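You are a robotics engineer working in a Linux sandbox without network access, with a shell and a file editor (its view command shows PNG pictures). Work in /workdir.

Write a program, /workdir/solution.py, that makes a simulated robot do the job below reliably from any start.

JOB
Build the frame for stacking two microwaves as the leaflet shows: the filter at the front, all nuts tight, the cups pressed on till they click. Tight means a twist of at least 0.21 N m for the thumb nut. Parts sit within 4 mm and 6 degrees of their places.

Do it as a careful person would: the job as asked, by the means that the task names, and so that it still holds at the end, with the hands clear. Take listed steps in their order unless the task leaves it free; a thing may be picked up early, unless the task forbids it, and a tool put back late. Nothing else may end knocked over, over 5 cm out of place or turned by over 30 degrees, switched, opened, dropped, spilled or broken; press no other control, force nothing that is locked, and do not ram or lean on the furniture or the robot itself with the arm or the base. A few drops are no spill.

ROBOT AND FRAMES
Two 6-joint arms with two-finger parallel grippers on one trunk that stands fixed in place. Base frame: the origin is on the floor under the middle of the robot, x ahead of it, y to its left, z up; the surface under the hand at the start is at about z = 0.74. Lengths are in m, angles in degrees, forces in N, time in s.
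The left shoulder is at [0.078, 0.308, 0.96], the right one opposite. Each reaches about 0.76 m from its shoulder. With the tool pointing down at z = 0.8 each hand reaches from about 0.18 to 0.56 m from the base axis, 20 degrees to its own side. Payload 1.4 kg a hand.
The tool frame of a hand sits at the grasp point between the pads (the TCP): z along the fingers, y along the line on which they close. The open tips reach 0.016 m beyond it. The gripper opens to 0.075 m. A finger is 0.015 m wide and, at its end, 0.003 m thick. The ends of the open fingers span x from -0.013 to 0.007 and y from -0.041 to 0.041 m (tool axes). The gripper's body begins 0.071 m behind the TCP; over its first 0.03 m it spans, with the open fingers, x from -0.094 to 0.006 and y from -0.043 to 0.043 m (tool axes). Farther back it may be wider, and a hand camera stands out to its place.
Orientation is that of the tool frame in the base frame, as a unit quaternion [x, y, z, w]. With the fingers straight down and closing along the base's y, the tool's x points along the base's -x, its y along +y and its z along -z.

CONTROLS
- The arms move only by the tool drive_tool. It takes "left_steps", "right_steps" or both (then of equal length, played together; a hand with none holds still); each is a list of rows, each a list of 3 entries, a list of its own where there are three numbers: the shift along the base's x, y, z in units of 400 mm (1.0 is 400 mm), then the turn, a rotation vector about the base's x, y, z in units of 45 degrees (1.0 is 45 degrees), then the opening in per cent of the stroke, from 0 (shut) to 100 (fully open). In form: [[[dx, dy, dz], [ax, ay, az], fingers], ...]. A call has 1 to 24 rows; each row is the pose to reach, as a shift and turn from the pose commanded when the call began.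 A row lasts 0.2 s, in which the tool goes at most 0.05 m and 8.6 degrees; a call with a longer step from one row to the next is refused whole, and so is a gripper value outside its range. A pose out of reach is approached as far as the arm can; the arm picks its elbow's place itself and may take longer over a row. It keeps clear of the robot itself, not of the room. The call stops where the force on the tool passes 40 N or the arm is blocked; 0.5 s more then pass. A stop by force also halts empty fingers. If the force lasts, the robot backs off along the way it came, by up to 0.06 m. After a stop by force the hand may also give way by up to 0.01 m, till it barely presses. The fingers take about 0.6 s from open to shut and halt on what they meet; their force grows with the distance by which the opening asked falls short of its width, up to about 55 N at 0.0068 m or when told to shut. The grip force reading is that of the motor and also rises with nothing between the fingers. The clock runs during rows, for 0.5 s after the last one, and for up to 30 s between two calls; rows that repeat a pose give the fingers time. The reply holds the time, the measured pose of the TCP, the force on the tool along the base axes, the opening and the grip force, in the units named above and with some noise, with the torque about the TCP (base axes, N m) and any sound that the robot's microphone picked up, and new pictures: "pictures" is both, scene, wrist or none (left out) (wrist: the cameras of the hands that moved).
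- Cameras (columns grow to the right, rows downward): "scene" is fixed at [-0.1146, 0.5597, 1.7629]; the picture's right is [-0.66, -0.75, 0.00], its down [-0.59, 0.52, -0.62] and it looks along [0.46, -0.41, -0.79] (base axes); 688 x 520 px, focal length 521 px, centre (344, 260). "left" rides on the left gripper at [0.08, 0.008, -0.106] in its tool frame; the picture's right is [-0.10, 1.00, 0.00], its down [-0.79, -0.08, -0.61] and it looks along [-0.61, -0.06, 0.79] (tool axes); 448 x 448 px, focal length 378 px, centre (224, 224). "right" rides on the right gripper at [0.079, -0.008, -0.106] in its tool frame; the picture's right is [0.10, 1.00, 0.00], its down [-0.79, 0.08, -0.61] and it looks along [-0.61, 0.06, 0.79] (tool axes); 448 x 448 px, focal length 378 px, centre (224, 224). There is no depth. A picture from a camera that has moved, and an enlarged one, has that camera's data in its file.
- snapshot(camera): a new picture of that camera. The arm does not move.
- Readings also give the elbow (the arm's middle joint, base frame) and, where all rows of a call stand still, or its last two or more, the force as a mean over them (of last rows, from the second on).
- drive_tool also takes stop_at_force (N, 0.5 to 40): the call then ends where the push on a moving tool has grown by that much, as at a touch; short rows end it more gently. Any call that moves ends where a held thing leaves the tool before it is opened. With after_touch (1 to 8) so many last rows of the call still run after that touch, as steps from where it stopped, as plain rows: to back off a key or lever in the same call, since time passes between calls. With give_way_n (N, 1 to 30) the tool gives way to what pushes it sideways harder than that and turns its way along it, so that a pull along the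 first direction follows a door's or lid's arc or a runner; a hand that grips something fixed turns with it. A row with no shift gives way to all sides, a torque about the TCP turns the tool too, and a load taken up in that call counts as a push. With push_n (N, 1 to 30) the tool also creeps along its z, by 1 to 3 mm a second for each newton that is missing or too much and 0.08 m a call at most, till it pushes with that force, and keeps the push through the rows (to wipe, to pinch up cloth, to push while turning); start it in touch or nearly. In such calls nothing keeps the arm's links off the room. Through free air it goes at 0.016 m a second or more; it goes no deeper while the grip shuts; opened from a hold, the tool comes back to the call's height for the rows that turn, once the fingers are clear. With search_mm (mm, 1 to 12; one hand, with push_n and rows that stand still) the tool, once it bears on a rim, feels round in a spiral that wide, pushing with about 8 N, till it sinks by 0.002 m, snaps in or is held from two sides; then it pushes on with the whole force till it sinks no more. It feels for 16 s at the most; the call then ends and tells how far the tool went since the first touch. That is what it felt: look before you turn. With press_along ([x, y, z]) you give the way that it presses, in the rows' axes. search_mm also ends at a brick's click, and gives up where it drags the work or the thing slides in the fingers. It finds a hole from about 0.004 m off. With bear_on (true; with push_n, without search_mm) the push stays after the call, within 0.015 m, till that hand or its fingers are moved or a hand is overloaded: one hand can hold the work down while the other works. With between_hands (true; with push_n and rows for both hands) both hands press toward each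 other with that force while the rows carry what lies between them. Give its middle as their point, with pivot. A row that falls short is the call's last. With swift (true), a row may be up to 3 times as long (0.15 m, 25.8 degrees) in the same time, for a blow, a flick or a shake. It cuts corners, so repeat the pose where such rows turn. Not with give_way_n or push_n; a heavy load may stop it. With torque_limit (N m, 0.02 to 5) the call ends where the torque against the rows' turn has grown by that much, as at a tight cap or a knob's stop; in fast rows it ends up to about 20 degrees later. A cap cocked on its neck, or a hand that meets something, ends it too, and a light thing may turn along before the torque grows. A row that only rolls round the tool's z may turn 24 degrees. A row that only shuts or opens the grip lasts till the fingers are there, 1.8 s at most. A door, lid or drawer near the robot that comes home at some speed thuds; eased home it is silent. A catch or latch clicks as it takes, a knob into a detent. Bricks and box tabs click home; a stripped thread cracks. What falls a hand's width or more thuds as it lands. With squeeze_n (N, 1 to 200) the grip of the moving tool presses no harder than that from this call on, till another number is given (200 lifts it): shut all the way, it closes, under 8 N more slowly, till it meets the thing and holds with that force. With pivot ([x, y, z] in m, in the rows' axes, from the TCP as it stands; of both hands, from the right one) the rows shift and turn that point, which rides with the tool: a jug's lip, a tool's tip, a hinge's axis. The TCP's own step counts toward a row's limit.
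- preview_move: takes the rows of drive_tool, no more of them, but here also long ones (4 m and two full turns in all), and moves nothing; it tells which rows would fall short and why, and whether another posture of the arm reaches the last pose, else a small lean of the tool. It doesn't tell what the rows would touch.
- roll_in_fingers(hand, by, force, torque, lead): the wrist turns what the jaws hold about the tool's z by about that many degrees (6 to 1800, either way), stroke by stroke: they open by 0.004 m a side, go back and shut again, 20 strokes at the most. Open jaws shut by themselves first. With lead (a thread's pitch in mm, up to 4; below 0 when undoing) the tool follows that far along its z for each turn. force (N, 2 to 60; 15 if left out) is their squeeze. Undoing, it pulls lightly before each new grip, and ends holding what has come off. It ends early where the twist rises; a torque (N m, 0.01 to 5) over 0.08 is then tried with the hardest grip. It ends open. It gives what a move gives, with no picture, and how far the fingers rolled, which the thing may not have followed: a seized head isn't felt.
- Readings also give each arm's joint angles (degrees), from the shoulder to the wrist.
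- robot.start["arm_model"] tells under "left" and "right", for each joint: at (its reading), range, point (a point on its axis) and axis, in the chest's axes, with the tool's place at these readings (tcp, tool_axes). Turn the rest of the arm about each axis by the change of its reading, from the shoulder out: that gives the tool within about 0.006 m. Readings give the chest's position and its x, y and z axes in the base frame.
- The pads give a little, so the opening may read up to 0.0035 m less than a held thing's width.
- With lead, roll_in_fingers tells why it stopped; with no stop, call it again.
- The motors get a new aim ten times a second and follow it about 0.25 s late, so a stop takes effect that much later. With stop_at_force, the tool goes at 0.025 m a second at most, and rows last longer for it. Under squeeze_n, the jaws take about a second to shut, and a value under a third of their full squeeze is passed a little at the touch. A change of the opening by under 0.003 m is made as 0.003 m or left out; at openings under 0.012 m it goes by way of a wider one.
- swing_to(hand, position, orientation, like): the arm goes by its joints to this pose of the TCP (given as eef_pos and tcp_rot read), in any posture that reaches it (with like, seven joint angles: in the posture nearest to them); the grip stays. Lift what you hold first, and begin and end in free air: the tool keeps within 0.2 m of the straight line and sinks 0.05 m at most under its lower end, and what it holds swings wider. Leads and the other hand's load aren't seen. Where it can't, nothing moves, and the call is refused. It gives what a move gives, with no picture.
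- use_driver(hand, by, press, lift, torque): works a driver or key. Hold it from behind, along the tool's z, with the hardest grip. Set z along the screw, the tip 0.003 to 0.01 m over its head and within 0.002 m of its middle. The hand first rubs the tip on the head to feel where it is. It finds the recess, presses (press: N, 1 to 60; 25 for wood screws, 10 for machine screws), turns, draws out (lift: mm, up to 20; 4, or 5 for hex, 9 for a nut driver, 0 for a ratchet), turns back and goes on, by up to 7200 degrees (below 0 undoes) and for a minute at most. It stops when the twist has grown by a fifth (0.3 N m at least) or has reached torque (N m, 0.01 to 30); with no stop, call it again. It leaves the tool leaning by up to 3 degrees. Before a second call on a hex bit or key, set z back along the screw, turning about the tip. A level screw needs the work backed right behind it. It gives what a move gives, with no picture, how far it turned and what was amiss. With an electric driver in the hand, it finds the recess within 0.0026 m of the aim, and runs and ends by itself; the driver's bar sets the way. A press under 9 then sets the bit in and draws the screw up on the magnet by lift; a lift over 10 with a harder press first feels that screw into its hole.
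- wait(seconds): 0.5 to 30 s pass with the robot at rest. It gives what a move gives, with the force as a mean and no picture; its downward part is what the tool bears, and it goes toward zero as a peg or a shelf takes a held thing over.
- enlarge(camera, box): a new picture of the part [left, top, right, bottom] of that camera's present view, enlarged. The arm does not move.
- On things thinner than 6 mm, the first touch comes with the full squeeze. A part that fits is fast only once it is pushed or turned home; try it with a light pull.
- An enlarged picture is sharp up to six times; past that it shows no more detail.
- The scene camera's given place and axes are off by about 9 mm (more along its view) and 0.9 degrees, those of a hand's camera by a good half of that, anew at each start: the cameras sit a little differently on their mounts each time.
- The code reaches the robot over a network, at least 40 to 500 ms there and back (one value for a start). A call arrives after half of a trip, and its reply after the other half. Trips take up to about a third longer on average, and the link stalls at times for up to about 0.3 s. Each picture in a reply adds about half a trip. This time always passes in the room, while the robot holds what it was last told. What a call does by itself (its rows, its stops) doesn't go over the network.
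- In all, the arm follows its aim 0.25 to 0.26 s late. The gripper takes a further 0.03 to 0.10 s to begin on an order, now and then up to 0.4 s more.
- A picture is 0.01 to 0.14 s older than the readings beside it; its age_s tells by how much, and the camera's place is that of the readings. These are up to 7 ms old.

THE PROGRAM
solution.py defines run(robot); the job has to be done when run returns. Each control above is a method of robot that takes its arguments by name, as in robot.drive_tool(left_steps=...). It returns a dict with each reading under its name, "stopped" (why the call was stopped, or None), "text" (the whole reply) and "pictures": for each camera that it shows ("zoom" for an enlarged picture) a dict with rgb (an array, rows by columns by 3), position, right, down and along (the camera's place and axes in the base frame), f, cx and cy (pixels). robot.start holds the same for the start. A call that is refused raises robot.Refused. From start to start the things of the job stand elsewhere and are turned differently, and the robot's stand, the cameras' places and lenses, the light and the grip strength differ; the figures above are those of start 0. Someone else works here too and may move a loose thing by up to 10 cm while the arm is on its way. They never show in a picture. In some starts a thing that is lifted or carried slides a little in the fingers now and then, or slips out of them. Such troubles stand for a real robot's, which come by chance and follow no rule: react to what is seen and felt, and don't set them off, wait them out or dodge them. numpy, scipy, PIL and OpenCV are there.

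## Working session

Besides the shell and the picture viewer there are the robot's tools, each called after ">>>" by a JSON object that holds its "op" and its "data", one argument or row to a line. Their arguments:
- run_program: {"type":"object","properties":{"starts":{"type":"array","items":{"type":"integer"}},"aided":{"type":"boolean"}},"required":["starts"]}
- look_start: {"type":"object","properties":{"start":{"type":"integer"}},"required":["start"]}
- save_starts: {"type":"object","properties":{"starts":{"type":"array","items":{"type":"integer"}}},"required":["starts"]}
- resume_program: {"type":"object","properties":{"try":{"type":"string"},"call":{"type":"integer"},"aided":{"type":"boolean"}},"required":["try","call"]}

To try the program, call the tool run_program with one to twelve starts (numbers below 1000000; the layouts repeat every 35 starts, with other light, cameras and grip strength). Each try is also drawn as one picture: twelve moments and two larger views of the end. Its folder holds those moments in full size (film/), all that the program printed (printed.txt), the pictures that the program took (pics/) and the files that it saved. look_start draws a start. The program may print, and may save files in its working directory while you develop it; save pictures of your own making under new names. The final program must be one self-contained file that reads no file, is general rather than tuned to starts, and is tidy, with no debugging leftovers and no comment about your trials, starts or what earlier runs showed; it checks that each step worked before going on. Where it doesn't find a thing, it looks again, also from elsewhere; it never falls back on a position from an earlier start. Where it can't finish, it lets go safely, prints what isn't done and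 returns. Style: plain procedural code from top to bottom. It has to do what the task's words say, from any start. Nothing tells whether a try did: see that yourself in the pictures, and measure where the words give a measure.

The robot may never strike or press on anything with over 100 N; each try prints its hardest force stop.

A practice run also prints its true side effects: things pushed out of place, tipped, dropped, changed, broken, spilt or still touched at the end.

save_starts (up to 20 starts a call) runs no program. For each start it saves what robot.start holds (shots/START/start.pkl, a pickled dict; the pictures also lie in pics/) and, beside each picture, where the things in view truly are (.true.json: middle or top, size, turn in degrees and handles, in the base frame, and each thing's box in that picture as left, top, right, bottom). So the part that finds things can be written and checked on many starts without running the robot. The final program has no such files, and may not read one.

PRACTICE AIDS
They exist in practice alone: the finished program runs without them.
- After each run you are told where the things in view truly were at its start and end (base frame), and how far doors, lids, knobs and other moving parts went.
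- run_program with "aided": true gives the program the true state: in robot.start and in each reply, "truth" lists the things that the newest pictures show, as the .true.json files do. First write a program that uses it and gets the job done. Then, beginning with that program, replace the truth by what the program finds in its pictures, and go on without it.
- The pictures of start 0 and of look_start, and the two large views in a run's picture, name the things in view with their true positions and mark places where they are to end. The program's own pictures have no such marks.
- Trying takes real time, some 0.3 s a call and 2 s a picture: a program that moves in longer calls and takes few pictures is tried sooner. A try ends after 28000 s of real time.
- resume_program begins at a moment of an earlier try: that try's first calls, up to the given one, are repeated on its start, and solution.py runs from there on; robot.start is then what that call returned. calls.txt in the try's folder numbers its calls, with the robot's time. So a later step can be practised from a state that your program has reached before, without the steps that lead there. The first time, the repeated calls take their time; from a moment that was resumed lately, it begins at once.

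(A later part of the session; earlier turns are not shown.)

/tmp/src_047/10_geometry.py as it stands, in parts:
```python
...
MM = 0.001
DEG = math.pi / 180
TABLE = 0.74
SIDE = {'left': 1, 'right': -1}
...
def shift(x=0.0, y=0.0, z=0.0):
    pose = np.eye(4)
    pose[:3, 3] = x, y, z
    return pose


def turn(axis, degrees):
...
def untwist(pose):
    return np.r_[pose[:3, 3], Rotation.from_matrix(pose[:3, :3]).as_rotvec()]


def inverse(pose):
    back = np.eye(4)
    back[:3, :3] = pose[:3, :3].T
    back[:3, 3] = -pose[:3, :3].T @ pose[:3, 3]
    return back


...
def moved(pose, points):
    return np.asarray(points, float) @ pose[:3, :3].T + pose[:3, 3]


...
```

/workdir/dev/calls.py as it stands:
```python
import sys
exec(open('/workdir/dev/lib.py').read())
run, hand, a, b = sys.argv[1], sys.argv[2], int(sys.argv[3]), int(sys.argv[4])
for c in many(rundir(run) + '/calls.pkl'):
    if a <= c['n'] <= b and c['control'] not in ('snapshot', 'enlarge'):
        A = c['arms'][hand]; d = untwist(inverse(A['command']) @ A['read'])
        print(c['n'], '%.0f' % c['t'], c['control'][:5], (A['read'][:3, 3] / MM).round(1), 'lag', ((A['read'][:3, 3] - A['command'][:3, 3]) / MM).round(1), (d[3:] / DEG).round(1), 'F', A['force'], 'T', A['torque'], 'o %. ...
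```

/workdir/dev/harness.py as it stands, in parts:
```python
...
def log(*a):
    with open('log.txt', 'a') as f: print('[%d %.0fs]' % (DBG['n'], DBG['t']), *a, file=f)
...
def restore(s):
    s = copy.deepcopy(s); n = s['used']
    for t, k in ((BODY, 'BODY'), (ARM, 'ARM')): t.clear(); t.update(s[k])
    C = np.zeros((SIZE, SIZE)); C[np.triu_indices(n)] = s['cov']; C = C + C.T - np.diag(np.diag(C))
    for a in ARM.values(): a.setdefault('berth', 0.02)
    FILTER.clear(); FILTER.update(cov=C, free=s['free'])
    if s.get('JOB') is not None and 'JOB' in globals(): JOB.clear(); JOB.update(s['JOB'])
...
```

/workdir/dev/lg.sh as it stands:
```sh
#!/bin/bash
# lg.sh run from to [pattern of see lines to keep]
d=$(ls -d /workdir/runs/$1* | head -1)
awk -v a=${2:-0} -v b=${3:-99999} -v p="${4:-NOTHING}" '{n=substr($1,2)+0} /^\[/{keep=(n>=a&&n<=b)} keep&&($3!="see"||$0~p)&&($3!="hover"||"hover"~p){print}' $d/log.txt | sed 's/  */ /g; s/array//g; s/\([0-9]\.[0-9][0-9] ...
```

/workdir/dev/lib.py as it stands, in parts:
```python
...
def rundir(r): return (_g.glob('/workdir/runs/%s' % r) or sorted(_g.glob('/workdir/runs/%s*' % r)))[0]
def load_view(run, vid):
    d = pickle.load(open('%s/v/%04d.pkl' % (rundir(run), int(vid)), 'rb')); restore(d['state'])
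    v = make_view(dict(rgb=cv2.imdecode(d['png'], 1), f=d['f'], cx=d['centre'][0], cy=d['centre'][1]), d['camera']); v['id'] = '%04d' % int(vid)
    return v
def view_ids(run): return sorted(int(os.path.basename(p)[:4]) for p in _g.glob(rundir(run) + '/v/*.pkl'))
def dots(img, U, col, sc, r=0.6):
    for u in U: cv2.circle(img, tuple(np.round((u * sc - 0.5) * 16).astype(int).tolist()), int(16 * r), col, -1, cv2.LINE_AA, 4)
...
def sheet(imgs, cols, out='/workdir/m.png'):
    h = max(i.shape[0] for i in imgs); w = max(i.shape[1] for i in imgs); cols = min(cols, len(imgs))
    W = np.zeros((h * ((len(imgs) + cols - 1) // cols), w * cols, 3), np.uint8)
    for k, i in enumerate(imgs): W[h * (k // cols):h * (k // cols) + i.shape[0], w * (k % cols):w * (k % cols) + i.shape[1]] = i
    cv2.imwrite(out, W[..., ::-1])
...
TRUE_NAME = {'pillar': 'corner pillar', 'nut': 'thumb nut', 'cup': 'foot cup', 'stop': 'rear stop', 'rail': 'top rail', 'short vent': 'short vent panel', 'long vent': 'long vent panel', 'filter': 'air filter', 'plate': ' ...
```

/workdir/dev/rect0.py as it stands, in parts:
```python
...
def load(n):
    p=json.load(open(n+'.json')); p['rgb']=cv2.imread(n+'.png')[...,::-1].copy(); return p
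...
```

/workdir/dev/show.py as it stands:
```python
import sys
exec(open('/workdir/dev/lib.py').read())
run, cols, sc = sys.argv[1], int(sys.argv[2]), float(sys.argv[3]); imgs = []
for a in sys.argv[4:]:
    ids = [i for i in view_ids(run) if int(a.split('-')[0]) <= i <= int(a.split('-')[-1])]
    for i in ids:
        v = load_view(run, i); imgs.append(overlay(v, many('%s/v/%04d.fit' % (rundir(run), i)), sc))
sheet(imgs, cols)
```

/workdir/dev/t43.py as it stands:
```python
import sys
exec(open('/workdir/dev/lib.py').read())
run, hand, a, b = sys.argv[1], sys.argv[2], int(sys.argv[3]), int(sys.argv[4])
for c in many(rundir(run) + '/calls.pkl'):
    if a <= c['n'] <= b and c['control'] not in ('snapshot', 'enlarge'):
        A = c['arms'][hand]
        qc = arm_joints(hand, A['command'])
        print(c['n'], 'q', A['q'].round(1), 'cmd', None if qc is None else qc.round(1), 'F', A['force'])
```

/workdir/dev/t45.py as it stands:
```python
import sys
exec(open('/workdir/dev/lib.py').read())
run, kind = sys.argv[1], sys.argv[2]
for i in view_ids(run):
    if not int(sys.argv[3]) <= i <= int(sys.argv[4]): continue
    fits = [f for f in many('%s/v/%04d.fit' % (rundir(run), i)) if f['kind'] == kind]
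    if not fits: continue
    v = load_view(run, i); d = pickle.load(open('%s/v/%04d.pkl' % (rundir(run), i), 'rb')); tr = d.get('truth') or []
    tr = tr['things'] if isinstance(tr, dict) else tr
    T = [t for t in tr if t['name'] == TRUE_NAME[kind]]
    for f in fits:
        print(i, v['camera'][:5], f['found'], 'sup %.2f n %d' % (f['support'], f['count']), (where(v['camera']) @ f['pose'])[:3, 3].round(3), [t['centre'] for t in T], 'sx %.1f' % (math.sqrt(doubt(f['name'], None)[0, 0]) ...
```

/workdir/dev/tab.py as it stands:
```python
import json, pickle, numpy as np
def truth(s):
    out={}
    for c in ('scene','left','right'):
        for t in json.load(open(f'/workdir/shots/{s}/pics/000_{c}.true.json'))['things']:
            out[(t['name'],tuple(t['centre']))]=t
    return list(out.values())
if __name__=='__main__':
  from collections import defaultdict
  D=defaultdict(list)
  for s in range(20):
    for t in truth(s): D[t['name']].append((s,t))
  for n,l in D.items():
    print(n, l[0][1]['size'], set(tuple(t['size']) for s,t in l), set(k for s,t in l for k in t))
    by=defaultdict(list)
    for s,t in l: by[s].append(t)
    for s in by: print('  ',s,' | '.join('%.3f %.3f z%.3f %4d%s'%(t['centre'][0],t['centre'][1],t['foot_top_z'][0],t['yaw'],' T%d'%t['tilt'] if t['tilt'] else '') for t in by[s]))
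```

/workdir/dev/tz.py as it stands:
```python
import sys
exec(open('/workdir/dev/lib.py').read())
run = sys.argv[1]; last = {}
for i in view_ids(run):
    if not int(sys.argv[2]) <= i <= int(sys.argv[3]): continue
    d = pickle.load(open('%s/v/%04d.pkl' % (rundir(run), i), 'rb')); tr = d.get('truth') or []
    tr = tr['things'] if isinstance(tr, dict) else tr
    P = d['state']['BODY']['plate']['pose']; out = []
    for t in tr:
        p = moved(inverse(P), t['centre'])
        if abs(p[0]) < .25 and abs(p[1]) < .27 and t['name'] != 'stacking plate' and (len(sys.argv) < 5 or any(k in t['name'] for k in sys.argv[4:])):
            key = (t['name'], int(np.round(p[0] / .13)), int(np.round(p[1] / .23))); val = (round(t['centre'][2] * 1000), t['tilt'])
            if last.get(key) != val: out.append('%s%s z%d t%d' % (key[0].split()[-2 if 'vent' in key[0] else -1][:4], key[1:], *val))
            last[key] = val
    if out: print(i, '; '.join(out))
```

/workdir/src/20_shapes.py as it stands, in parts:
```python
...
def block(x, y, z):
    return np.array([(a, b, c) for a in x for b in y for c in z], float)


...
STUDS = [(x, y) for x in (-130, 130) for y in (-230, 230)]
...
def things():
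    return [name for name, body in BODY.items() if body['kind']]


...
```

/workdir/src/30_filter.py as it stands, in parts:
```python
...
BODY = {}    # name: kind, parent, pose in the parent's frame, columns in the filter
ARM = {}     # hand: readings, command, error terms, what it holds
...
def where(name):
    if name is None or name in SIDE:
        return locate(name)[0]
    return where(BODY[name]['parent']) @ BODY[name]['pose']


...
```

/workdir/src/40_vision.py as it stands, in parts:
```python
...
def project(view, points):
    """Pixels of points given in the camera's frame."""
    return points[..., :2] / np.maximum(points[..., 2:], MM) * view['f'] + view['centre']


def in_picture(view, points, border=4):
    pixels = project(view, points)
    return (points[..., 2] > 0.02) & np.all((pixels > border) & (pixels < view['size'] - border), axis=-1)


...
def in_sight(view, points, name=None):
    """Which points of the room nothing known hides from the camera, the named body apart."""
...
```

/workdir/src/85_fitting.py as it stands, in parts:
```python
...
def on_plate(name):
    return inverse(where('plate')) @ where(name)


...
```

View /workdir/m.png

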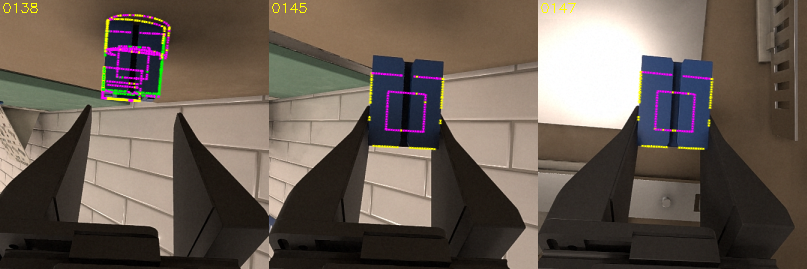

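```bash
cd /workdir; python3 dev/calls.py 050_start46 right 179 185 | cut -c1-130; python3 dev/t43.py 050_start46 right 180 184;  bash dev/lg.sh 050_start46 255 285 hover| cut -c1-130 | grep -v "steer\|beyond" | head -14; python3 dev/t45.py 050_start46 "long vent" 170 280 | awk 'NR%4==1' | cut -c1-110; echo; bash dev/lg.sh 050_start50 160 300 | cut -c1-130 | grep -v FOLLOW | head -40
```

```text
179 418 drive [620.8 -50.9 846.1] lag [-0.9  0.1  2.7] [ 0.1 -0.4 -0.3] F [-4.1 -1.3  1.4] T [-0.07, 0.05, 0.0] o 31.7 0.0
180 420 drive [623.  -48.6 836.2] lag [ 1.3  2.4 -7.2] [ 0.9 -0.8  0.6] F [-5.  -1.7  0. ] T [0.0, -0.03, 0.03] o 31.7 0.1
181 422 drive [629.6 -34.9 807.2] lag [  7.4  11.9 -22.8] [-0.5  0.6 -0.5] F [-7.  -1.9  1.7] T [0.01, -0.01, 0.05] o 31.7 0.1
182 423 drive [636.4 -28.1 800.3] lag [ 6.6  5.3 -1.4] [-0.7  0.3 -0.3] F [-4.8 -1.6  1.4] T [0.0, 0.05, 0.03] o 31.7 0.2
183 426 drive [639.  -25.7 801. ] lag [ 5.2 -1.6 12.4] [-1.3  0.5 -0.9] F [-6.  -2.7  3.4] T [-0.31, -0.03, -0.11] o 28.8 0.0
184 428 drive [637.4 -25.9 799.7] lag [ 6.3 -2.8 18.7] [-1.7  0.4 -1.1] F [-6.4 -1.4  4.7] T [-0.44, -0.06, -0.13] o 28.8 0.1
185 431 drive [616.7 -54.7 837.6] lag [ -9.1 -30.5  64.8] [-0.9  0.5 -0.5] F [-2.1  0.7 -0.6] T [-0.04, -0.05, -0.06] o 28.8 0.1
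180 q [ 12.4  66.6  51.5  33.9  58.  100.3] cmd [ 12.1  64.8  54.2  32.1  57.4 100. ] F [-5.  -1.7  0. ]
181 q [ 13.6  72.8  46.1  32.4  58.3 101.3] cmd [ 12.6  67.5  50.8  34.3  58.3 100.4] F [-7.  -1.9  1.7]
182 q [ 14.1  75.8  41.8  32.5  58.9 102.2] cmd [ 13.8  73.3  46.2  31.7  58.9 101.7] F [-4.8 -1.6  1.4]
183 q [ 14.3  76.3  41.   32.1  59.  102. ] cmd [ 14.6  77.2  41.4  32.2  59.3 102.5] F [-6.  -2.7  3.4]
184 q [ 14.4  76.2  41.3  32.2  59.1 102. ] cmd [ 14.8  78.   41.2  32.3  59.3 102.5] F [-6.4 -1.4  4.7]
[255 610s] SETBACK the fingers do not get round a long vent
[260 624s] grasp long vent 1 22 11.1 ('right', 'steep 39', 3, 'lean 30', ([-7., -0., 18.]), ([ 17., 74., 47., 26., 67., 106.]))
[263 633s] grasp long vent 1 22 11.1 ('right', 'steep 39', 3, 'lean 30', ([-7., 0., 23.]), ([ 16., 73., 48., 27., 67., 105.]))
[266 639s] hover [[-0.7, 0.5, 2.0]] 0.27
[267 640s] closed long vent 1 2.5 of 3.0 55.0 (6.62 0.30 -2.64 | 0.26 1.50 0.48)
[267 640s] draw out 0.11 0.03 0.35 [-0.41 -0.00 0. ]
[269 645s] lifted [ -5.84 -4.84 -29.52] [-40.34 5.11 5.55 ] [ 0.6 0.8 -3.4]
[276 660s] FOLLOW left 150.0 0.95 n 152 sur 1.0 (-1.86 -0.42 -1.02 | 0.04 0.22 -0.23)
[279 665s] at [[0.5, 4.4, 55.3], [-3.8, 4.0, 73.2]] [ 2. 1.5 -2.2]
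[279 665s] hover [[-0.6, 2.0, -0.7]] 0.55
[280 668s] hover [[-0.1, 0.6, 1.4]] 0.27
[285 676s] FOLLOW left 150.0 0.94 n 143 sur 0.3 (0.57 0.11 0.36 | -0.03 -0.06 0.05)
[285 676s] at [[3.9, 4.0, 49.5], [2.8, 3.5, 70.2]] [-0.6 0.3 -0.3]
173 right True sup 0.86 n 470 [ 0.636 -0.022  0.772] [[0.636, -0.024, 0.772]] sx 6.0
190 left  True sup 0.86 n 505 [ 0.638 -0.022  0.771] [[0.638, -0.024, 0.772]] sx 1.1
207 right True sup 0.97 n 316 [ 0.635 -0.024  0.772] [[0.636, -0.024, 0.772]] sx 1.0
229 right True sup 0.90 n 482 [ 0.637 -0.022  0.772] [[0.637, -0.023, 0.772]] sx 1.2
246 left  True sup 0.88 n 495 [ 0.637 -0.021  0.771] [[0.637, -0.022, 0.772]] sx 1.0
263 right True sup 0.93 n 353 [ 0.64  -0.02   0.772] [[0.64, -0.022, 0.772]] sx 1.0
276 left  True sup 0.74 n 290 [ 0.566 -0.001  0.852] [[0.567, -0.002, 0.852]] sx 1.0

[160 381s] CHECKPOINT 3 pillar real 452
[160 381s] grasp pillar 2 8 1.5 ('right', 'steep 30', 40, 'lean 0', ([ 0., 0., 15.]), ([-19., 64., 57., 30., 85., -9.]))
[163 391s] grasp pillar 2 8 1.4 ('right', 'steep 29', 40, 'lean 0', ([ 0., -0., 15.]), ([-19., 64., 55., 32., 88., -4.]))
[168 402s] closed pillar 2 40.0 of 40.0 30.0 (-2.62 -0.66 -0.29 | 0.16 -0.59 -0.20)
[169 405s] lifted [-2.28 1.60 -4.66] [ 0.29 -0.91 -3.89] [-0.6 0.7 -0.5]
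[174 414s] at [[-1.8, -0.4, 18.4]] [0.5 0.2 1.1]
[176 419s] at [[-0.2, -0.3, 10.8]] [-3.2 0.2 6.5]
[177 425s] at [[-0.0, -0.0, 11.1]] [0.3 0.2 3.2]
[178 430s] at [[0.3, 0.8, 11.0]] [ 2.8 -0.3 3.6]
[181 443s] at [[1.1, -0.5, 11.8]] [ 2.2 -0.9 2.8]
[183 446s] at [[-1.5, 1.2, 16.2]] [ 0.8 0.5 -0.4]
[186 454s] at [[-0.1, 1.0, 10.5]] [-2.1 1.3 5. ]
[187 460s] at [[0.1, 0.8, 10.6]] [1. 0.7 3.3]
[188 465s] at [[0.4, 0.9, 10.5]] [-0.8 0.1 2.8]
[191 477s] at [[0.2, 1.0, 10.8]] [ 0.5 -0.6 2. ]
[193 480s] at [[-1.8, 1.2, 16.0]] [ 1.8 1. -0.2]
[196 488s] at [[0.4, 0.4, 10.9]] [-1.4 1.2 4.9]
[197 494s] at [[0.6, 1.4, 10.9]] [ 2.8 -0.1 2.7]
[198 500s] at [[1.1, 0.4, 10.5]] [-0.1 -1. 2.8]
[201 512s] at [[1.0, -0.1, 10.7]] [-0.4 -0.5 2.8]
[202 514s] SETBACK a pillar does not go in
[206 522s] at [[-1.5, -0.1, 18.7]] [ 0. -0.2 0.5]
[209 529s] at [[0.7, -0.2, 10.6]] [-2.3 0.1 5.8]
[210 535s] at [[0.9, 0.2, 10.9]] [0.9 0. 3.4]
[211 540s] at [[1.2, 0.2, 10.9]] [ 1.9 -0.6 3.6]
[214 552s] at [[0.9, -0.6, 10.7]] [ 0.9 -1.8 3. ]
[216 556s] at [[-2.0, 0.9, 16.1]] [ 0.4 -0.1 -0.2]
[219 564s] at [[-0.1, 0.5, 10.7]] [-1.7 0.4 5.7]
[220 569s] at [[-0.1, 0.9, 10.7]] [ 0.3 -1. 3.9]
[221 575s] at [[0.6, 0.9, 11.0]] [2.4 0.1 2.8]
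[224 587s] at [[0.7, 0.8, 11.0]] [1.8 0.4 2.2]
[226 590s] at [[-1.7, -1.6, 16.1]] [0.9 0.6 0. ]
[231 603s] at [[0.2, -1.2, 10.7]] [-1.5 -0.2 4.9]
[232 609s] at [[0.5, -0.7, 10.7]] [-0.3 -1.2 3.3]
[233 614s] at [[0.7, -0.3, 10.5]] [-0.5 -1.5 3.5]
[236 626s] at [[0.6, -0.7, 10.7]] [ 0.4 -0.3 2.9]
[237 629s] SETBACK a pillar does not go in
[241 636s] at [[-1.2, -1.5, 19.0]] [0.4 0.2 0. ]
[244 644s] at [[-0.6, -0.3, 10.6]] [-0.6 -0.6 7. ]
[245 650s] at [[-0.5, -0.1, 10.8]] [ 1.2 -0.4 3.2]
```

```bash
cd /workdir; python3 dev/tz.py 050_start50 160 330 pillar | head -12; bash dev/lg.sh 050_start50 168 184 "pillar . " | grep "see" | cut -c1-130 | head; bash dev/lg.sh 050_start50 270 320 | cut -c1-130 | grep -v FOLLOW | head -20; python3 dev/show.py 050_start50 4 0.7 170 174 180 >/dev/null
```

```text
163 pill(-1, 1) z769 t0; pill(1, 1) z769 t0
172 pill(1, -1) z858 t1
174 pill(1, -1) z786 t1
180 pill(1, -1) z779 t0
183 pill(1, -1) z784 t1
190 pill(1, -1) z779 t0
193 pill(1, -1) z784 t0
200 pill(1, -1) z779 t0
204 pill(1, -1) z861 t0
206 pill(1, -1) z787 t0
213 pill(1, -1) z779 t0
216 pill(1, -1) z784 t0
[170 406s] see 0170 right pillar 2 OK sup 0.96 n 235 sur 0.9 (0.44 0.03 -0.53 | -1.08 -0.76 2.36) rank 0
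[172 410s] see 0172 right pillar 2 OK sup 0.98 n 234 sur 0.3 (0.02 -0.06 -0.07 | 0.05 0.03 -0.01) rank 0
[174 414s] see 0174 right pillar 2 OK sup 0.99 n 230 sur 0.5 (0.03 -0.03 0.00 | -0.07 -0.09 0.06) rank 0
[180 437s] see 0180 left pillar 2 OK sup 0.96 n 106 sur 1.2 (-0.71 -0.87 1.06 | 0.37 0.32 -0.17) rank 0
[183 446s] see 0183 right pillar 2 OK sup 0.99 n 229 sur 0.6 (-0.00 -0.07 -0.02 | -0.36 -0.01 -0.10) rank 0
[270 739s] SETBACK a pillar does not go in
[278 756s] grasp pillar 2 8 0.7 ('right', 'steep 15', 40, 'lean 0', ([-0., 0., 12.]), ([ 12., 32., 112., 33., 75., -74.]))
[280 760s] grasp pillar 2 8 0.7 ('right', 'steep 15', 40, 'lean 0', ([-0., 0., 12.]), ([ 12., 32., 112., 33., 75., -74.]))
[285 771s] closed pillar 2 39.7 of 40.0 29.9 (-0.60 0.05 1.11 | 0.09 0.17 0.09)
[286 774s] lifted [-2.66 0.12 -7.94] [ 0.73 0.43 -2.22] [ 0.1 0.2 -1.1]
[291 784s] at [[-1.2, -0.4, 19.0]] [-1.2 -0.2 1. ]
[294 792s] at [[1.3, 0.7, 3.6]] [-0.3 0.1 0.7]
[295 794s] at [[1.6, 0.5, 1.6]] [-0.4 -0.6 2.7]
[300 803s] SEATED? pillar 2 True [[1.3, 0.0, 1.5]] 0.52
[301 805s] CHECKPOINT 4 pillar real 1039
[301 805s] grasp pillar 1 8 1.7 ('right', 'steep 30', 40, 'lean 0', ([ 0., 0., 15.]), ([-46., 64., 56., 31., 96., 11.]))
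[303 810s] grasp pillar 1 8 1.5 ('right', 'steep 30', 40, 'lean 0', ([ 0., 0., 15.]), ([-46., 63., 58., 30., 97., 11.]))
[307 818s] closed pillar 1 39.7 of 40.0 30.2 (-1.34 0.07 -0.74 | -0.07 0.06 -0.06)
[308 821s] lifted [-1.28 0.35 -1.75] [ 1.02 -0.04 -1.11] [-2.1 2.4 -1. ]
[313 832s] at [[-2.1, 0.7, 18.0]] [ 0.3 -0.5 0.6]
[316 840s] at [[0.4, -0.9, 3.0]] [-0.1 0.6 0.8]
```

View /workdir/m.png

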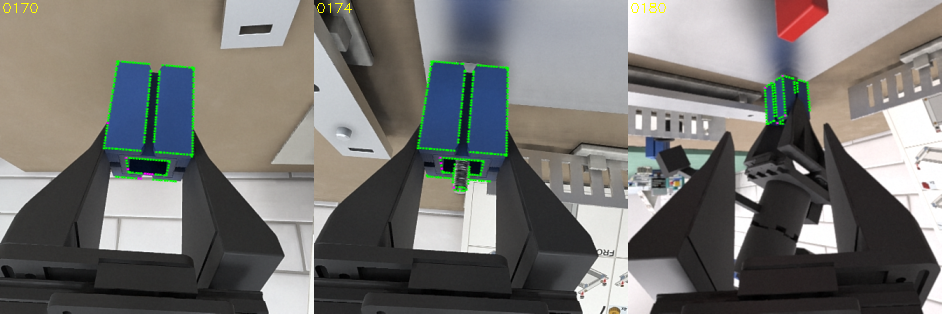

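```bash
cd /workdir; python3 - <<'E'
import glob, re, collections
H = collections.Counter(); ex = []
for d in sorted(glob.glob('/workdir/runs/04*') + glob.glob('/workdir/runs/05*')):
    step = 0; seq = []
    for l in open(d + '/log.txt'):
        m = re.search(r'CHECKPOINT (\d+)', l)
        if m:
            if 1 <= step <= 4 and len(seq) > 3: ex.append((d[-11:], step, seq[1:7]))
            step = int(m.group(1)); seq = []
        m = re.search(r'\] at \[\[([-\d.]+), ([-\d.]+), ([-\d.]+)\]\]', l)
        if m and 1 <= step <= 4: H[round(float(m.group(3)))] += 1; seq.append(tuple(float(v) for v in m.groups()))
print(sorted(H.items()))
for e in ex[:25]: print(e)
E
python3 dev/calls.py 050_start50 right 175 178 | cut -c1-150; python3 dev/show.py 050_start50 2 1.3 172 174 >/dev/null
```

```text
[(-4, 2), (-3, 2), (-2, 3), (-1, 7), (0, 23), (1, 54), (2, 68), (3, 54), (4, 15), (5, 16), (6, 22), (7, 60), (8, 35), (9, 18), (10, 10), (11, 51), (12, 9), (13, 7), (14, 18), (15, 27), (16, 43), (17, 48), (18, 67), (19, 40), (20, 16), (21, 1), (23, 1), (79, 1)]
('041_start36', 3, [(0.5, -0.9, 10.7), (0.6, 0.4, 11.1), (0.7, 0.2, 11.1), (-2.3, -0.1, 14.7), (0.9, 0.2, 10.7), (0.8, 0.6, 11.1)])
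('041_start36', 4, [(0.3, -0.2, 3.6), (0.3, -0.0, 0.1), (0.5, -0.0, -0.1)])
('041_start39', 3, [(0.2, 0.4, 8.7), (-2.1, 0.2, 2.6), (-2.1, 0.1, 1.2)])
('041_start41', 1, [(0.9, -0.3, 7.4), (-0.4, 2.1, 1.4), (-0.3, 2.0, 0.8)])
('041_start44', 1, [(0.2, -1.0, 8.3), (-1.3, -0.3, 2.0), (-1.3, 0.6, 1.4)])
('041_start44', 3, [(2.7, 0.4, 13.6), (1.9, 0.9, 14.9), (1.8, 1.5, 14.9), (-2.1, -0.9, 16.4), (0.8, -1.8, 10.5), (0.4, -1.9, 11.4)])
('046_start35', 1, [(-0.8, -0.8, 10.2), (-0.7, -1.2, 10.4), (-0.1, -0.8, 10.8), (1.2, -5.7, 8.9), (-2.3, 3.5, 15.1), (1.1, 3.0, 9.2)])
('046_start35', 2, [(1.2, 0.9, 10.6), (-0.3, 1.6, 5.1), (-0.4, 1.5, 4.2), (-0.2, 1.6, 5.2), (-0.4, 1.5, 4.0), (-0.4, -0.9, 2.9)])
('046_start35', 3, [(1.2, -1.1, 8.6), (-0.3, 0.1, 1.9), (-0.3, -0.5, 1.5)])
('046_start36', 3, [(-1.7, 0.4, 5.5), (-1.1, 0.0, 1.5), (-1.0, -0.6, 1.3)])
('046_start37', 1, [(1.1, 0.9, 5.9), (1.2, 0.6, 5.8), (-0.1, 1.7, 6.5), (-3.4, 1.9, -1.1), (-3.6, 2.2, -2.3), (-0.7, 1.1, 19.4)])
('046_start39', 1, [(0.8, 0.7, 7.7), (-0.3, 0.8, 1.6), (-0.4, 0.7, 1.2)])
('046_start41', 1, [(1.3, 0.7, 5.0), (0.7, 0.9, -0.6), (0.9, 1.0, -0.7)])
('046_start41', 2, [(-0.6, 0.3, 5.4), (-0.5, 0.3, 5.3), (-0.4, 1.7, 6.7), (-0.9, 1.9, 6.9), (-0.5, 0.0, 2.3), (-0.4, -0.2, 1.5)])
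('046_start41', 3, [(-0.3, -0.5, 7.1), (-2.0, 0.9, 0.6), (-1.9, 0.6, 0.3)])
('046_start41', 4, [(-0.5, -1.6, 7.5), (-1.6, 1.1, 0.9), (-1.7, 1.2, 0.4)])
('046_start44', 1, [(-0.6, -0.9, 4.4), (-0.1, -1.1, 1.7), (-0.0, -1.0, 0.8)])
('046_start44', 2, [(0.8, 0.7, 4.1), (0.5, 0.8, -0.0), (0.7, 0.5, -0.3)])
('046_start44', 3, [(4.1, 0.0, 11.6), (3.3, 0.4, 12.4), (2.9, 0.4, 12.2), (3.6, 1.0, 11.6), (-2.5, -0.9, 15.9), (0.5, -0.1, 9.2)])
('047_start35', 2, [(-0.1, -0.9, 10.6), (0.2, -0.8, 11.6), (1.1, 0.7, 11.6), (1.2, -1.1, 9.9), (-3.5, 1.5, 16.6), (1.0, 0.2, 2.2)])
('047_start35', 3, [(1.0, -0.8, 3.7), (1.1, -1.0, 3.3), (0.8, -0.1, 3.4), (1.0, -0.0, 3.4), (0.9, -0.2, 3.3)])
('047_start37', 1, [(-0.1, 0.5, 6.4), (-0.5, 0.6, 5.9), (-1.8, 2.3, -1.2)])
('047_start39', 3, [(0.6, -0.8, 8.6), (-1.0, -0.1, 3.7), (-1.0, -0.1, 2.7)])
('047_start41', 4, [(-0.4, -0.8, 8.4), (-0.8, 0.2, 8.0), (-0.3, 1.0, 8.1), (-0.3, 1.0, 8.1), (-0.5, -0.8, 12.8), (0.6, 0.2, 2.6)])
('047_start44', 3, [(-0.7, -1.1, 6.0), (-0.4, -2.2, 5.7), (-1.6, -0.5, 6.8), (-1.8, -0.1, 6.6), (-0.5, 0.8, 1.1), (-0.9, -0.8, 20.0)])
175 417 drive [ 541.4 -323.4  792.1] lag [ 0.7 -1.4 -3. ] [-0.2 -0.1  0.2] F [-0.5  0.2  0. ] T [-0.01, 0.04, 0.04] o 40.0 29.7
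176 419 drive [ 541.6 -323.4  791.4] lag [-0.6 -1.5  2.9] [-0.1  0.1 -0.2] F [-3.2  0.2  6.5] T [0.05, 0.06, 0.01] o 40.0 29.9
177 425 drive [ 541.8 -323.2  791.7] lag [-0.4 -1.3 12.7] [0.  0.1 0.2] F [0.3 0.2 3.2] T [0.05, 0.01, 0.05] o 40.0 29.6
178 430 drive [ 542.1 -323.2  791.5] lag [ 9.2 -2.1  9. ] [-0.3 -1.8  0. ] F [ 2.8 -0.3  3.6] T [0.07, 0.02, 0.02] o 40.0 29.8
```

View /workdir/m.png

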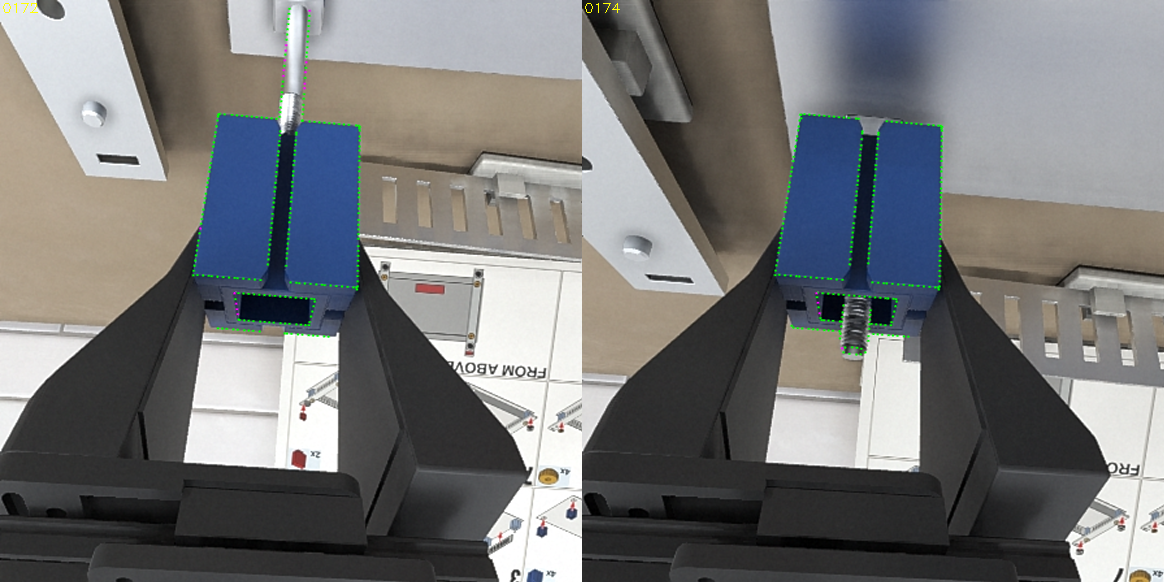

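```bash
cd /workdir; cat > dev/t47.py <<'E'
import sys
exec(open('/workdir/dev/lib.py').read())
c = []
for run in ('050_start50', '050_start42', '050_start48'):
    for i in view_ids(run):
        if i > 180: break
        v = load_view(run, i); cam = where(v['camera']); P = inverse(cam) @ where('plate')
        for x, y in STUDS:
            p = moved(P, [(x * MM, y * MM, 0.008)]); w = moved(where('plate'), [(x * MM, y * MM, 0.014)])
            if in_picture(v, p, 40)[0] and in_sight(v, w, 'plate')[0] and not any(np.linalg.norm(where(n)[:3, 3] - w[0]) < .03 for n in things()):
                c.append((p[0, 2], run, i, x, y))
imgs = []
for d, run, i, x, y in sorted(c)[:6]:
    v = load_view(run, i); P = inverse(where(v['camera'])) @ where('plate'); u = project(v, moved(P, (x * MM, y * MM, 0.008))); r = int(0.022 * v['f'] / d)
    x0, y0 = int(u[0]) - r, int(u[1]) - r; sc = 400 / (2 * r)
    img = cv2.resize(cv2.getRectSubPix(v['rgb'], (2 * r, 2 * r), (x0 + r - .5, y0 + r - .5)), (400, 400), interpolation=cv2.INTER_CUBIC)
    pts = block((x - 9.5, x + 9.5), (y - 9.5, y + 9.5), (3, 11, 13)) * MM
    dots(img, project(v, moved(P, pts)) - (x0, y0), (255, 0, 0), sc, 2); imgs.append(img); print(run, i, d)
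sheet(imgs, 3)
E
python3 dev/t47.py
```

```text
050_start42 149 0.20893677220093407
050_start48 84 0.21495886691967536
050_start42 171 0.2261253985892179
050_start42 104 0.22680773331557844
050_start48 155 0.23433333581395
050_start48 26 0.24397489674205827
```

View /workdir/m.png

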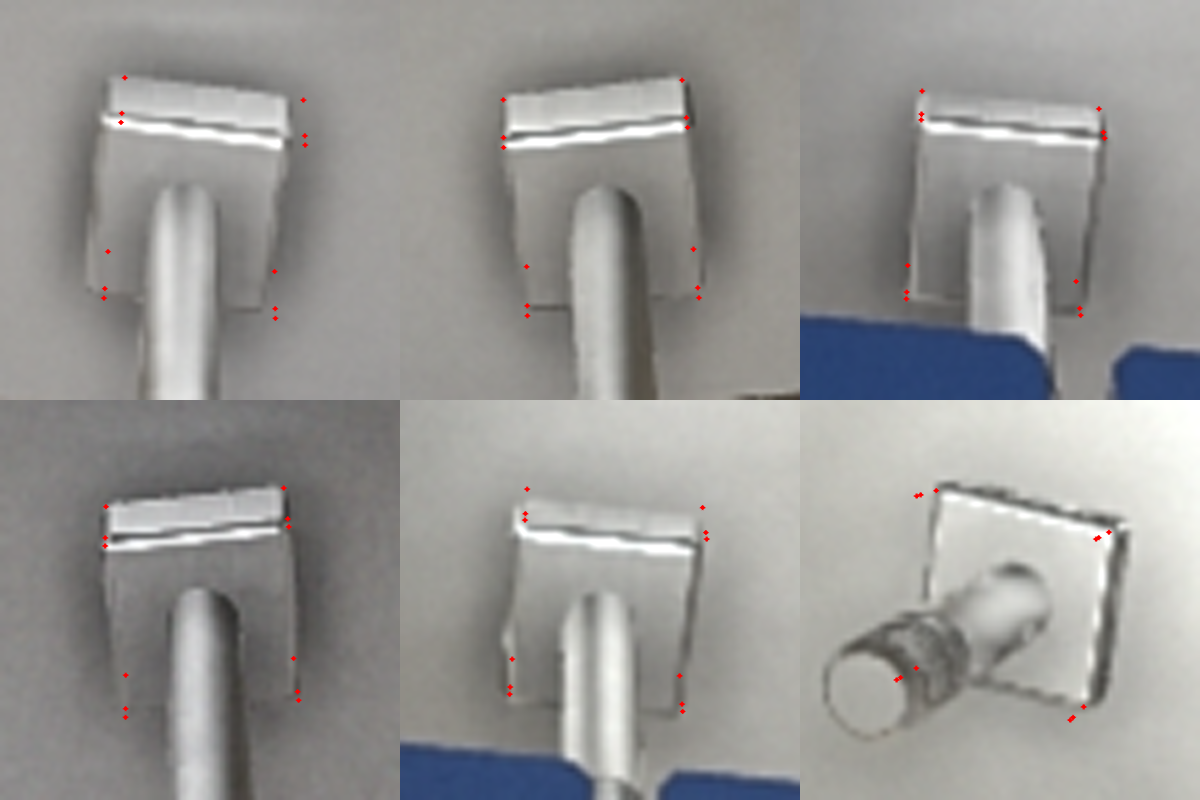

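```bash
cd /workdir; cat > dev/t48.py <<'E'
import sys
exec(open('/workdir/dev/lib.py').read())
run = sys.argv[1]; plate = None
for i in view_ids(run):
    if i > int(sys.argv[3]): break
    d = pickle.load(open('%s/v/%04d.pkl' % (rundir(run), i), 'rb')); tr = d.get('truth') or []
    tr = tr['things'] if isinstance(tr, dict) else tr
    for t in tr:
        if t['name'] == 'stacking plate': plate = t
    if i < int(sys.argv[2]): continue
    restore(d['state'])
    yaw = (plate['yaw'] if 'yaw' in plate else plate['turn_deg'] if 'turn_deg' in plate else None)
    if yaw is None: print(plate); break
    yaw = (yaw + 45) % 90 - 45
    P = shift(*plate['centre'][:2], TABLE) @ turn(2, yaw)
    for h in SIDE:
        n = ARM[h]['held']
        if n:
            T = sorted([t for t in tr if t['name'] == TRUE_NAME[BODY[n]['kind']]], key=lambda t: np.linalg.norm(t['centre'] - where(n)[:3, 3]))
            if T: print(i, 'true', (moved(inverse(P), T[0]['centre']) / MM).round(1), 'est', (on_plate(n)[:3, 3] / MM).round(1), 'yaw', T[0].get('yaw'), plate.get('yaw'), 'plate err', (untwist(inverse(P) @ where('plate')) / (MM, MM, MM, DEG, DEG, DEG)).round(1))
E
python3 dev/t48.py 050_start50 172 300
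```

```text
172 true [ 123.1 -230.8  118. ] est [ 128.4 -229.9  118.4] yaw 177.0 -92.0 plate err [-2.5 -0.8 -0.3 -0.1 -0.  -1. ]
174 true [ 122.1 -230.9   46. ] est [ 128.1 -230.4   46.1] yaw 177.0 -92.0 plate err [-2.5 -0.5 -0.2 -0.2 -0.  -1. ]
180 true [ 125.1 -230.8   39. ] est [ 130.3 -229.9   39. ] yaw 177.0 -92.0 plate err [-2.7 -0.5 -0.4 -0.1 -0.  -1. ]
183 true [ 122.1 -228.9   44. ] est [ 128.5 -228.4   44.8] yaw 177.0 -92.0 plate err [-2.7 -0.5 -0.3 -0.1 -0.  -1. ]
190 true [ 124.1 -229.8   39. ] est [ 130.3 -229.2   38.6] yaw 177.0 -92.0 plate err [-2.6 -0.4 -0.2 -0.1 -0.  -1. ]
193 true [ 122.1 -229.9   44. ] est [ 128.3 -229.5   43.8] yaw 177.0 -92.0 plate err [-2.6 -0.4 -0.2 -0.1 -0.  -1. ]
200 true [ 125.1 -230.8   39. ] est [ 131.1 -229.9   38.7] yaw 177.0 -92.0 plate err [-2.7 -0.4 -0.2 -0.1 -0.  -1. ]
204 true [ 123.2 -231.8  121. ] est [ 128.5 -230.7  120.6] yaw 177.0 -92.0 plate err [-2.7 -0.4 -0.2 -0.1 -0.  -1. ]
206 true [ 122.2 -231.9   47. ] est [ 128.4 -230.5   46.5] yaw 177.0 -92.0 plate err [-2.8 -0.4 -0.3 -0.1 -0.  -1. ]
213 true [ 125.1 -230.8   39. ] est [ 131.1 -229.8   38.9] yaw 177.0 -92.0 plate err [-2.8 -0.4 -0.3 -0.1 -0.  -1. ]
216 true [ 122.1 -229.9   44. ] est [ 128.2 -229.6   43.7] yaw 178.0 -92.0 plate err [-2.8 -0.4 -0.3 -0.1 -0.  -1. ]
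223 true [ 125.1 -230.8   39. ] est [ 130.6 -229.3   39. ] yaw 177.0 -92.0 plate err [-2.8 -0.5 -0.3 -0.1 -0.  -1. ]
226 true [ 122.2 -231.9   44. ] est [ 128.1 -231.4   44.2] yaw 177.0 -92.0 plate err [-2.8 -0.4 -0.3 -0.1 -0.  -1. ]
235 true [ 125.2 -231.8   39. ] est [ 130.7 -230.4   38.7] yaw 177.0 -92.0 plate err [-2.9 -0.4 -0.3 -0.1 -0.  -1. ]
239 true [ 123.1 -230.8  123. ] est [ 129.2 -230.5  122.7] yaw 177.0 -92.0 plate err [-2.9 -0.4 -0.3 -0.1 -0.  -1. ]
241 true [ 122.2 -232.9   47. ] est [ 128.6 -231.6   46.7] yaw 177.0 -92.0 plate err [-3.  -0.4 -0.4 -0.2 -0.  -1. ]
248 true [ 124.1 -230.8   39. ] est [ 130.  -229.7   38.7] yaw 177.0 -92.0 plate err [-3.  -0.4 -0.4 -0.2 -0.  -1. ]
251 true [ 122.1 -229.9   43. ] est [ 128.7 -229.6   43.2] yaw 178.0 -92.0 plate err [-3.  -0.4 -0.4 -0.2 -0.  -1. ]
258 true [ 124.1 -230.8   39. ] est [ 130.2 -228.8   38.9] yaw 177.0 -92.0 plate err [-3.  -0.4 -0.4 -0.2 -0.  -1. ]
261 true [ 122.1 -230.9   43. ] est [ 128.4 -230.8   43.8] yaw 177.0 -92.0 plate err [-3.  -0.4 -0.4 -0.2 -0.  -1. ]
268 true [ 125.2 -231.8   39. ] est [ 130.4 -229.5   38.8] yaw 177.0 -92.0 plate err [-3.  -0.4 -0.4 -0.2 -0.  -1. ]
272 true [ -25.4 -132.   122. ] est [ -24.4 -131.2  120.7] yaw -93.0 -92.0 plate err [-2.4 -0.6 -0.5 -0.2 -0.  -0.9]
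287 true [ -22.4 -130.9  123. ] est [ -20.4 -130.6  121.5] yaw -94.0 -92.0 plate err [ 0.  -1.  -0.8 -0.1 -0.1 -0.8]
289 true [ 128.2 -232.7  123. ] est [ 130.8 -231.8  123.5] yaw 177.0 -92.0 plate err [ 0.2 -1.  -0.8 -0.1 -0.1 -0.8]
291 true [ 126.2 -231.7   46. ] est [ 128.8 -230.2   46.9] yaw 177.0 -92.0 plate err [ 0.3 -1.1 -0.7 -0.1 -0.1 -0.8]
```

```bash
cd /workdir; cat > dev/t49.py <<'E'
import sys
exec(open('/workdir/dev/lib.py').read())
for run in sorted(_g.glob('/workdir/runs/' + sys.argv[1] + '*')):
    run = os.path.basename(run); plate = None; last = None; out = []
    for i in view_ids(run):
        d = pickle.load(open('%s/v/%04d.pkl' % (rundir(run), i), 'rb')); tr = d.get('truth') or []
        tr = tr['things'] if isinstance(tr, dict) else tr
        T = [t for t in tr if t['name'] == 'stacking plate']
        if not T or i < 38: continue
        P = d['state']['BODY']['plate']['pose']
        now = np.r_[np.array(T[0]['centre'][:2]) / MM, P[:2, 3] / MM, math.atan2(P[1, 0], P[0, 0]) / DEG * 4]
        if last is None: first = now
        if last is None or np.abs(now - last).max() > 1.4:
            out.append('%d T%s E%s' % (i, (now - first)[:2].round().astype(int).tolist(), ((now - first)[2:] * (1, 1, .25)).round(1).tolist())); last = now
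    print(run[-2:], (first[2:4] - first[:2]).round(1), ' | '.join(out[1:9]).replace(' ', ''))
E
python3 dev/t49.py 050; grep -h "FOLLOW plate" runs/050*/log.txt | wc -l
```

```text
41 [-0.  -0.4] 121T[0,0]E[1.6,0.2,0.1]|867T[0,0]E[2.6,-1.3,0.1]|935T[0,0]E[-0.1,2.0,-0.9]|939T[0,0]E[1.0,0.3,-0.3]
42 [0.1 0.3] 812T[0,0]E[4.6,0.7,-0.9]|814T[0,0]E[3.2,-1.0,-0.6]|883T[0,0]E[1.6,-0.3,-0.3]
43 [-1.1 -0.4] 65T[0,0]E[1.4,0.7,0.3]
44 [ 1.3 -0.1] 85T[0,0]E[1.5,0.3,-0.1]
45 [-0.7  0.5] 264T[0,0]E[2.8,-0.6,0.4]|274T[0,0]E[1.3,-0.6,0.3]|960T[0,0]E[0.8,0.8,0.1]
46 [-0.2 -0.3] 235T[0,0]E[-0.2,1.4,-0.1]
47 [-1.5 -0.1] 61T[0,0]E[0.5,0.6,0.4]|828T[0,0]E[1.8,0.0,-0.2]|838T[0,0]E[0.0,-0.3,-0.1]
48 [ 0.1 -0.3] 63T[0,0]E[0.9,-0.2,0.4]|506T[0,0]E[-0.9,-3.8,0.4]|521T[0,0]E[0.7,-2.6,0.3]|713T[0,0]E[1.4,-1.2,0.3]
49 [-0.   0.2] 63T[0,0]E[1.5,-0.2,-0.2]|159T[0,0]E[0.1,-1.0,-0.1]
50 [ 0.8 -1.3] 50T[0,0]E[-1.1,1.4,-0.1]|137T[0,0]E[10.0,-4.3,2.1]|150T[0,0]E[-3.8,1.9,-0.6]|280T[0,0]E[-1.0,0.4,-0.4]|475T[0,0]E[0.6,1.1,-0.3]|844T[1,0]E[-0.6,2.7,0.1]|886T[1,0]E[-0.2,1.0,-0.0]
51 [ 0.1 -0.5] 233T[0,0]E[0.1,1.4,0.1]|748T[2,-1]E[0.3,1.7,0.2]
53 [ 0.1 -0.8] 118T[0,0]E[-1.5,0.8,-0.1]|534T[0,0]E[0.0,1.4,-0.0]|684T[0,0]E[-1.9,0.9,0.4]|802T[0,0]E[-0.8,0.9,-0.0]
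17
```

```bash
cd /workdir; cat > dev/t50.py <<'E'
import sys
exec(open('/workdir/dev/lib.py').read())
n = 0
for run in sorted(_g.glob('/workdir/runs/0[234]*')):
    run = os.path.basename(run); last = None; out = []; ids = view_ids(run)
    for i in ids[::3]:
        d = pickle.load(open('%s/v/%04d.pkl' % (rundir(run), i), 'rb')); tr = d.get('truth') or []
        tr = tr['things'] if isinstance(tr, dict) else tr
        T = [t for t in tr if t['name'] == 'stacking plate']
        if not T: continue
        now = np.r_[np.array(T[0]['centre'][:2]) / MM, T[0]['yaw']]
        if last is None: first = last = now
        if np.abs(now - last).max() > 1.4: out.append('%d %s' % (i, (now - first).round().astype(int).tolist())); last = now
    n += last is not None
    if out: print(run, ids[0], ids[-1], ' | '.join(out[:8]))
print(n)
E
python3 dev/t50.py; grep "FOLLOW plate" runs/050*/log.txt | cut -c15-140 | sed 's/log.txt://; s/  */ /g'; python3 dev/show.py 050_start50 3 0.9 135 137 150 >/dev/null
```

```text
45
41/[109 231s] FOLLOW plate 3.0 0.90 n 29 sur 0.9 (-1.13 1.75 0.38 | -0.02 0.04 0.00)
41/[663 1450s] FOLLOW plate 3.0 0.83 n 712 sur 2.0 (-0.52 0.05 -0.37 | -0.13 -0.11 0.17)
41/[935 2103s] FOLLOW plate 15.0 0.95 n 160 sur 0.4 (-2.71 3.13 0.04 | -0.00 0.00 -0.92)
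42/[812 1756s] FOLLOW plate 15.0 0.76 n 134 sur 1.1 (3.29 0.14 -0.46 | 0.00 0.07 -0.79)
44/[815 1786s] FOLLOW plate 15.0 0.89 n 832 sur 1.8 (0.55 -0.01 0.16 | 0.01 -0.17 0.11)
45/[264 495s] FOLLOW plate 3.0 0.95 n 290 sur 1.5 (2.25 -0.93 0.29 | 0.01 0.11 0.23)
47/[828 1806s] FOLLOW plate 15.0 0.75 n 345 sur 3.2 (0.50 0.48 -1.15 | -0.01 0.24 -0.47)
48/[506 1011s] FOLLOW plate 15.0 0.76 n 523 sur 1.8 (-1.65 -3.45 0.86 | 0.04 -0.07 -0.00)
49/[477 1021s] FOLLOW plate 3.0 0.82 n 569 sur 1.4 (0.10 0.50 -0.79 | 0.11 0.07 -0.02)
49/[480 1028s] FOLLOW plate 15.0 0.91 n 739 sur 1.9 (-1.56 -0.81 1.29 | -0.07 0.08 -0.26)
50/[137 330s] FOLLOW plate 15.0 0.90 n 135 sur 1.8 (10.99 -4.53 0.12 | -0.03 -0.21 2.37)
50/[150 361s] FOLLOW plate 15.0 0.86 n 100 sur 1.9 (-13.75 5.87 0.13 | -0.15 -0.16 -2.80)
50/[817 2104s] FOLLOW plate 15.0 0.81 n 694 sur 3.6 (-0.67 0.01 0.25 | -0.10 -0.33 0.22)
50/[844 2188s] FOLLOW plate 3.0 0.82 n 757 sur 2.3 (0.05 1.19 0.34 | 0.10 -0.21 0.21)
53/[534 1083s] FOLLOW plate 15.0 0.85 n 468 sur 2.2 (1.03 0.22 0.66 | 0.07 -0.14 0.07)
53/[653 1393s] FOLLOW plate 15.0 0.83 n 661 sur 4.0 (-0.94 0.17 -0.74 | -0.30 -0.14 0.14)
53/[684 1462s] FOLLOW plate 15.0 0.78 n 561 sur 1.5 (-1.06 -0.71 1.03 | 0.06 -0.08 0.45)
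```

View /workdir/m.png

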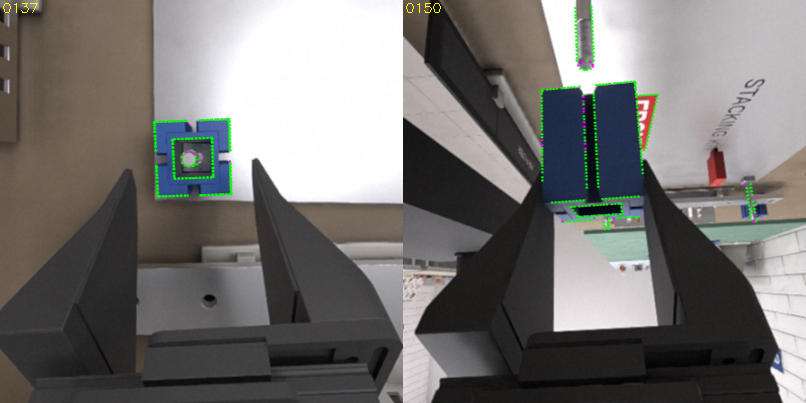

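```bash
cd /workdir; python3 - <<'E'
import glob, re, collections
C = collections.Counter()
for d in sorted(glob.glob('/workdir/runs/0[345]*')):
    g = None
    for l in open(d + '/log.txt'):
        m = re.search(r"grasp (long vent|short vent|filter|rail) .*'lean (\d+)', array\(\[ *([-\d.]+), *[-\d.]+, *([-\d.]+)\]", l)
        if m: g = (m.group(1), int(float(m.group(3))), int(float(m.group(4))))
        if g and 'closed' in l: C[g + ('ok',)] += 1; g = None
        if g and 'do not get round' in l: C[g + ('FAIL',)] += 1; g = None
print([(k, v) for k, v in sorted(C.items()) if k[1] < -5 or k[3] == 'FAIL'])
E
```

```text
Traceback (most recent call last):
  File "<stdin>", line 5, in <module>
FileNotFoundError: [Errno 2] No such file or directory: '/workdir/runs/035_start7/log.txt'
```

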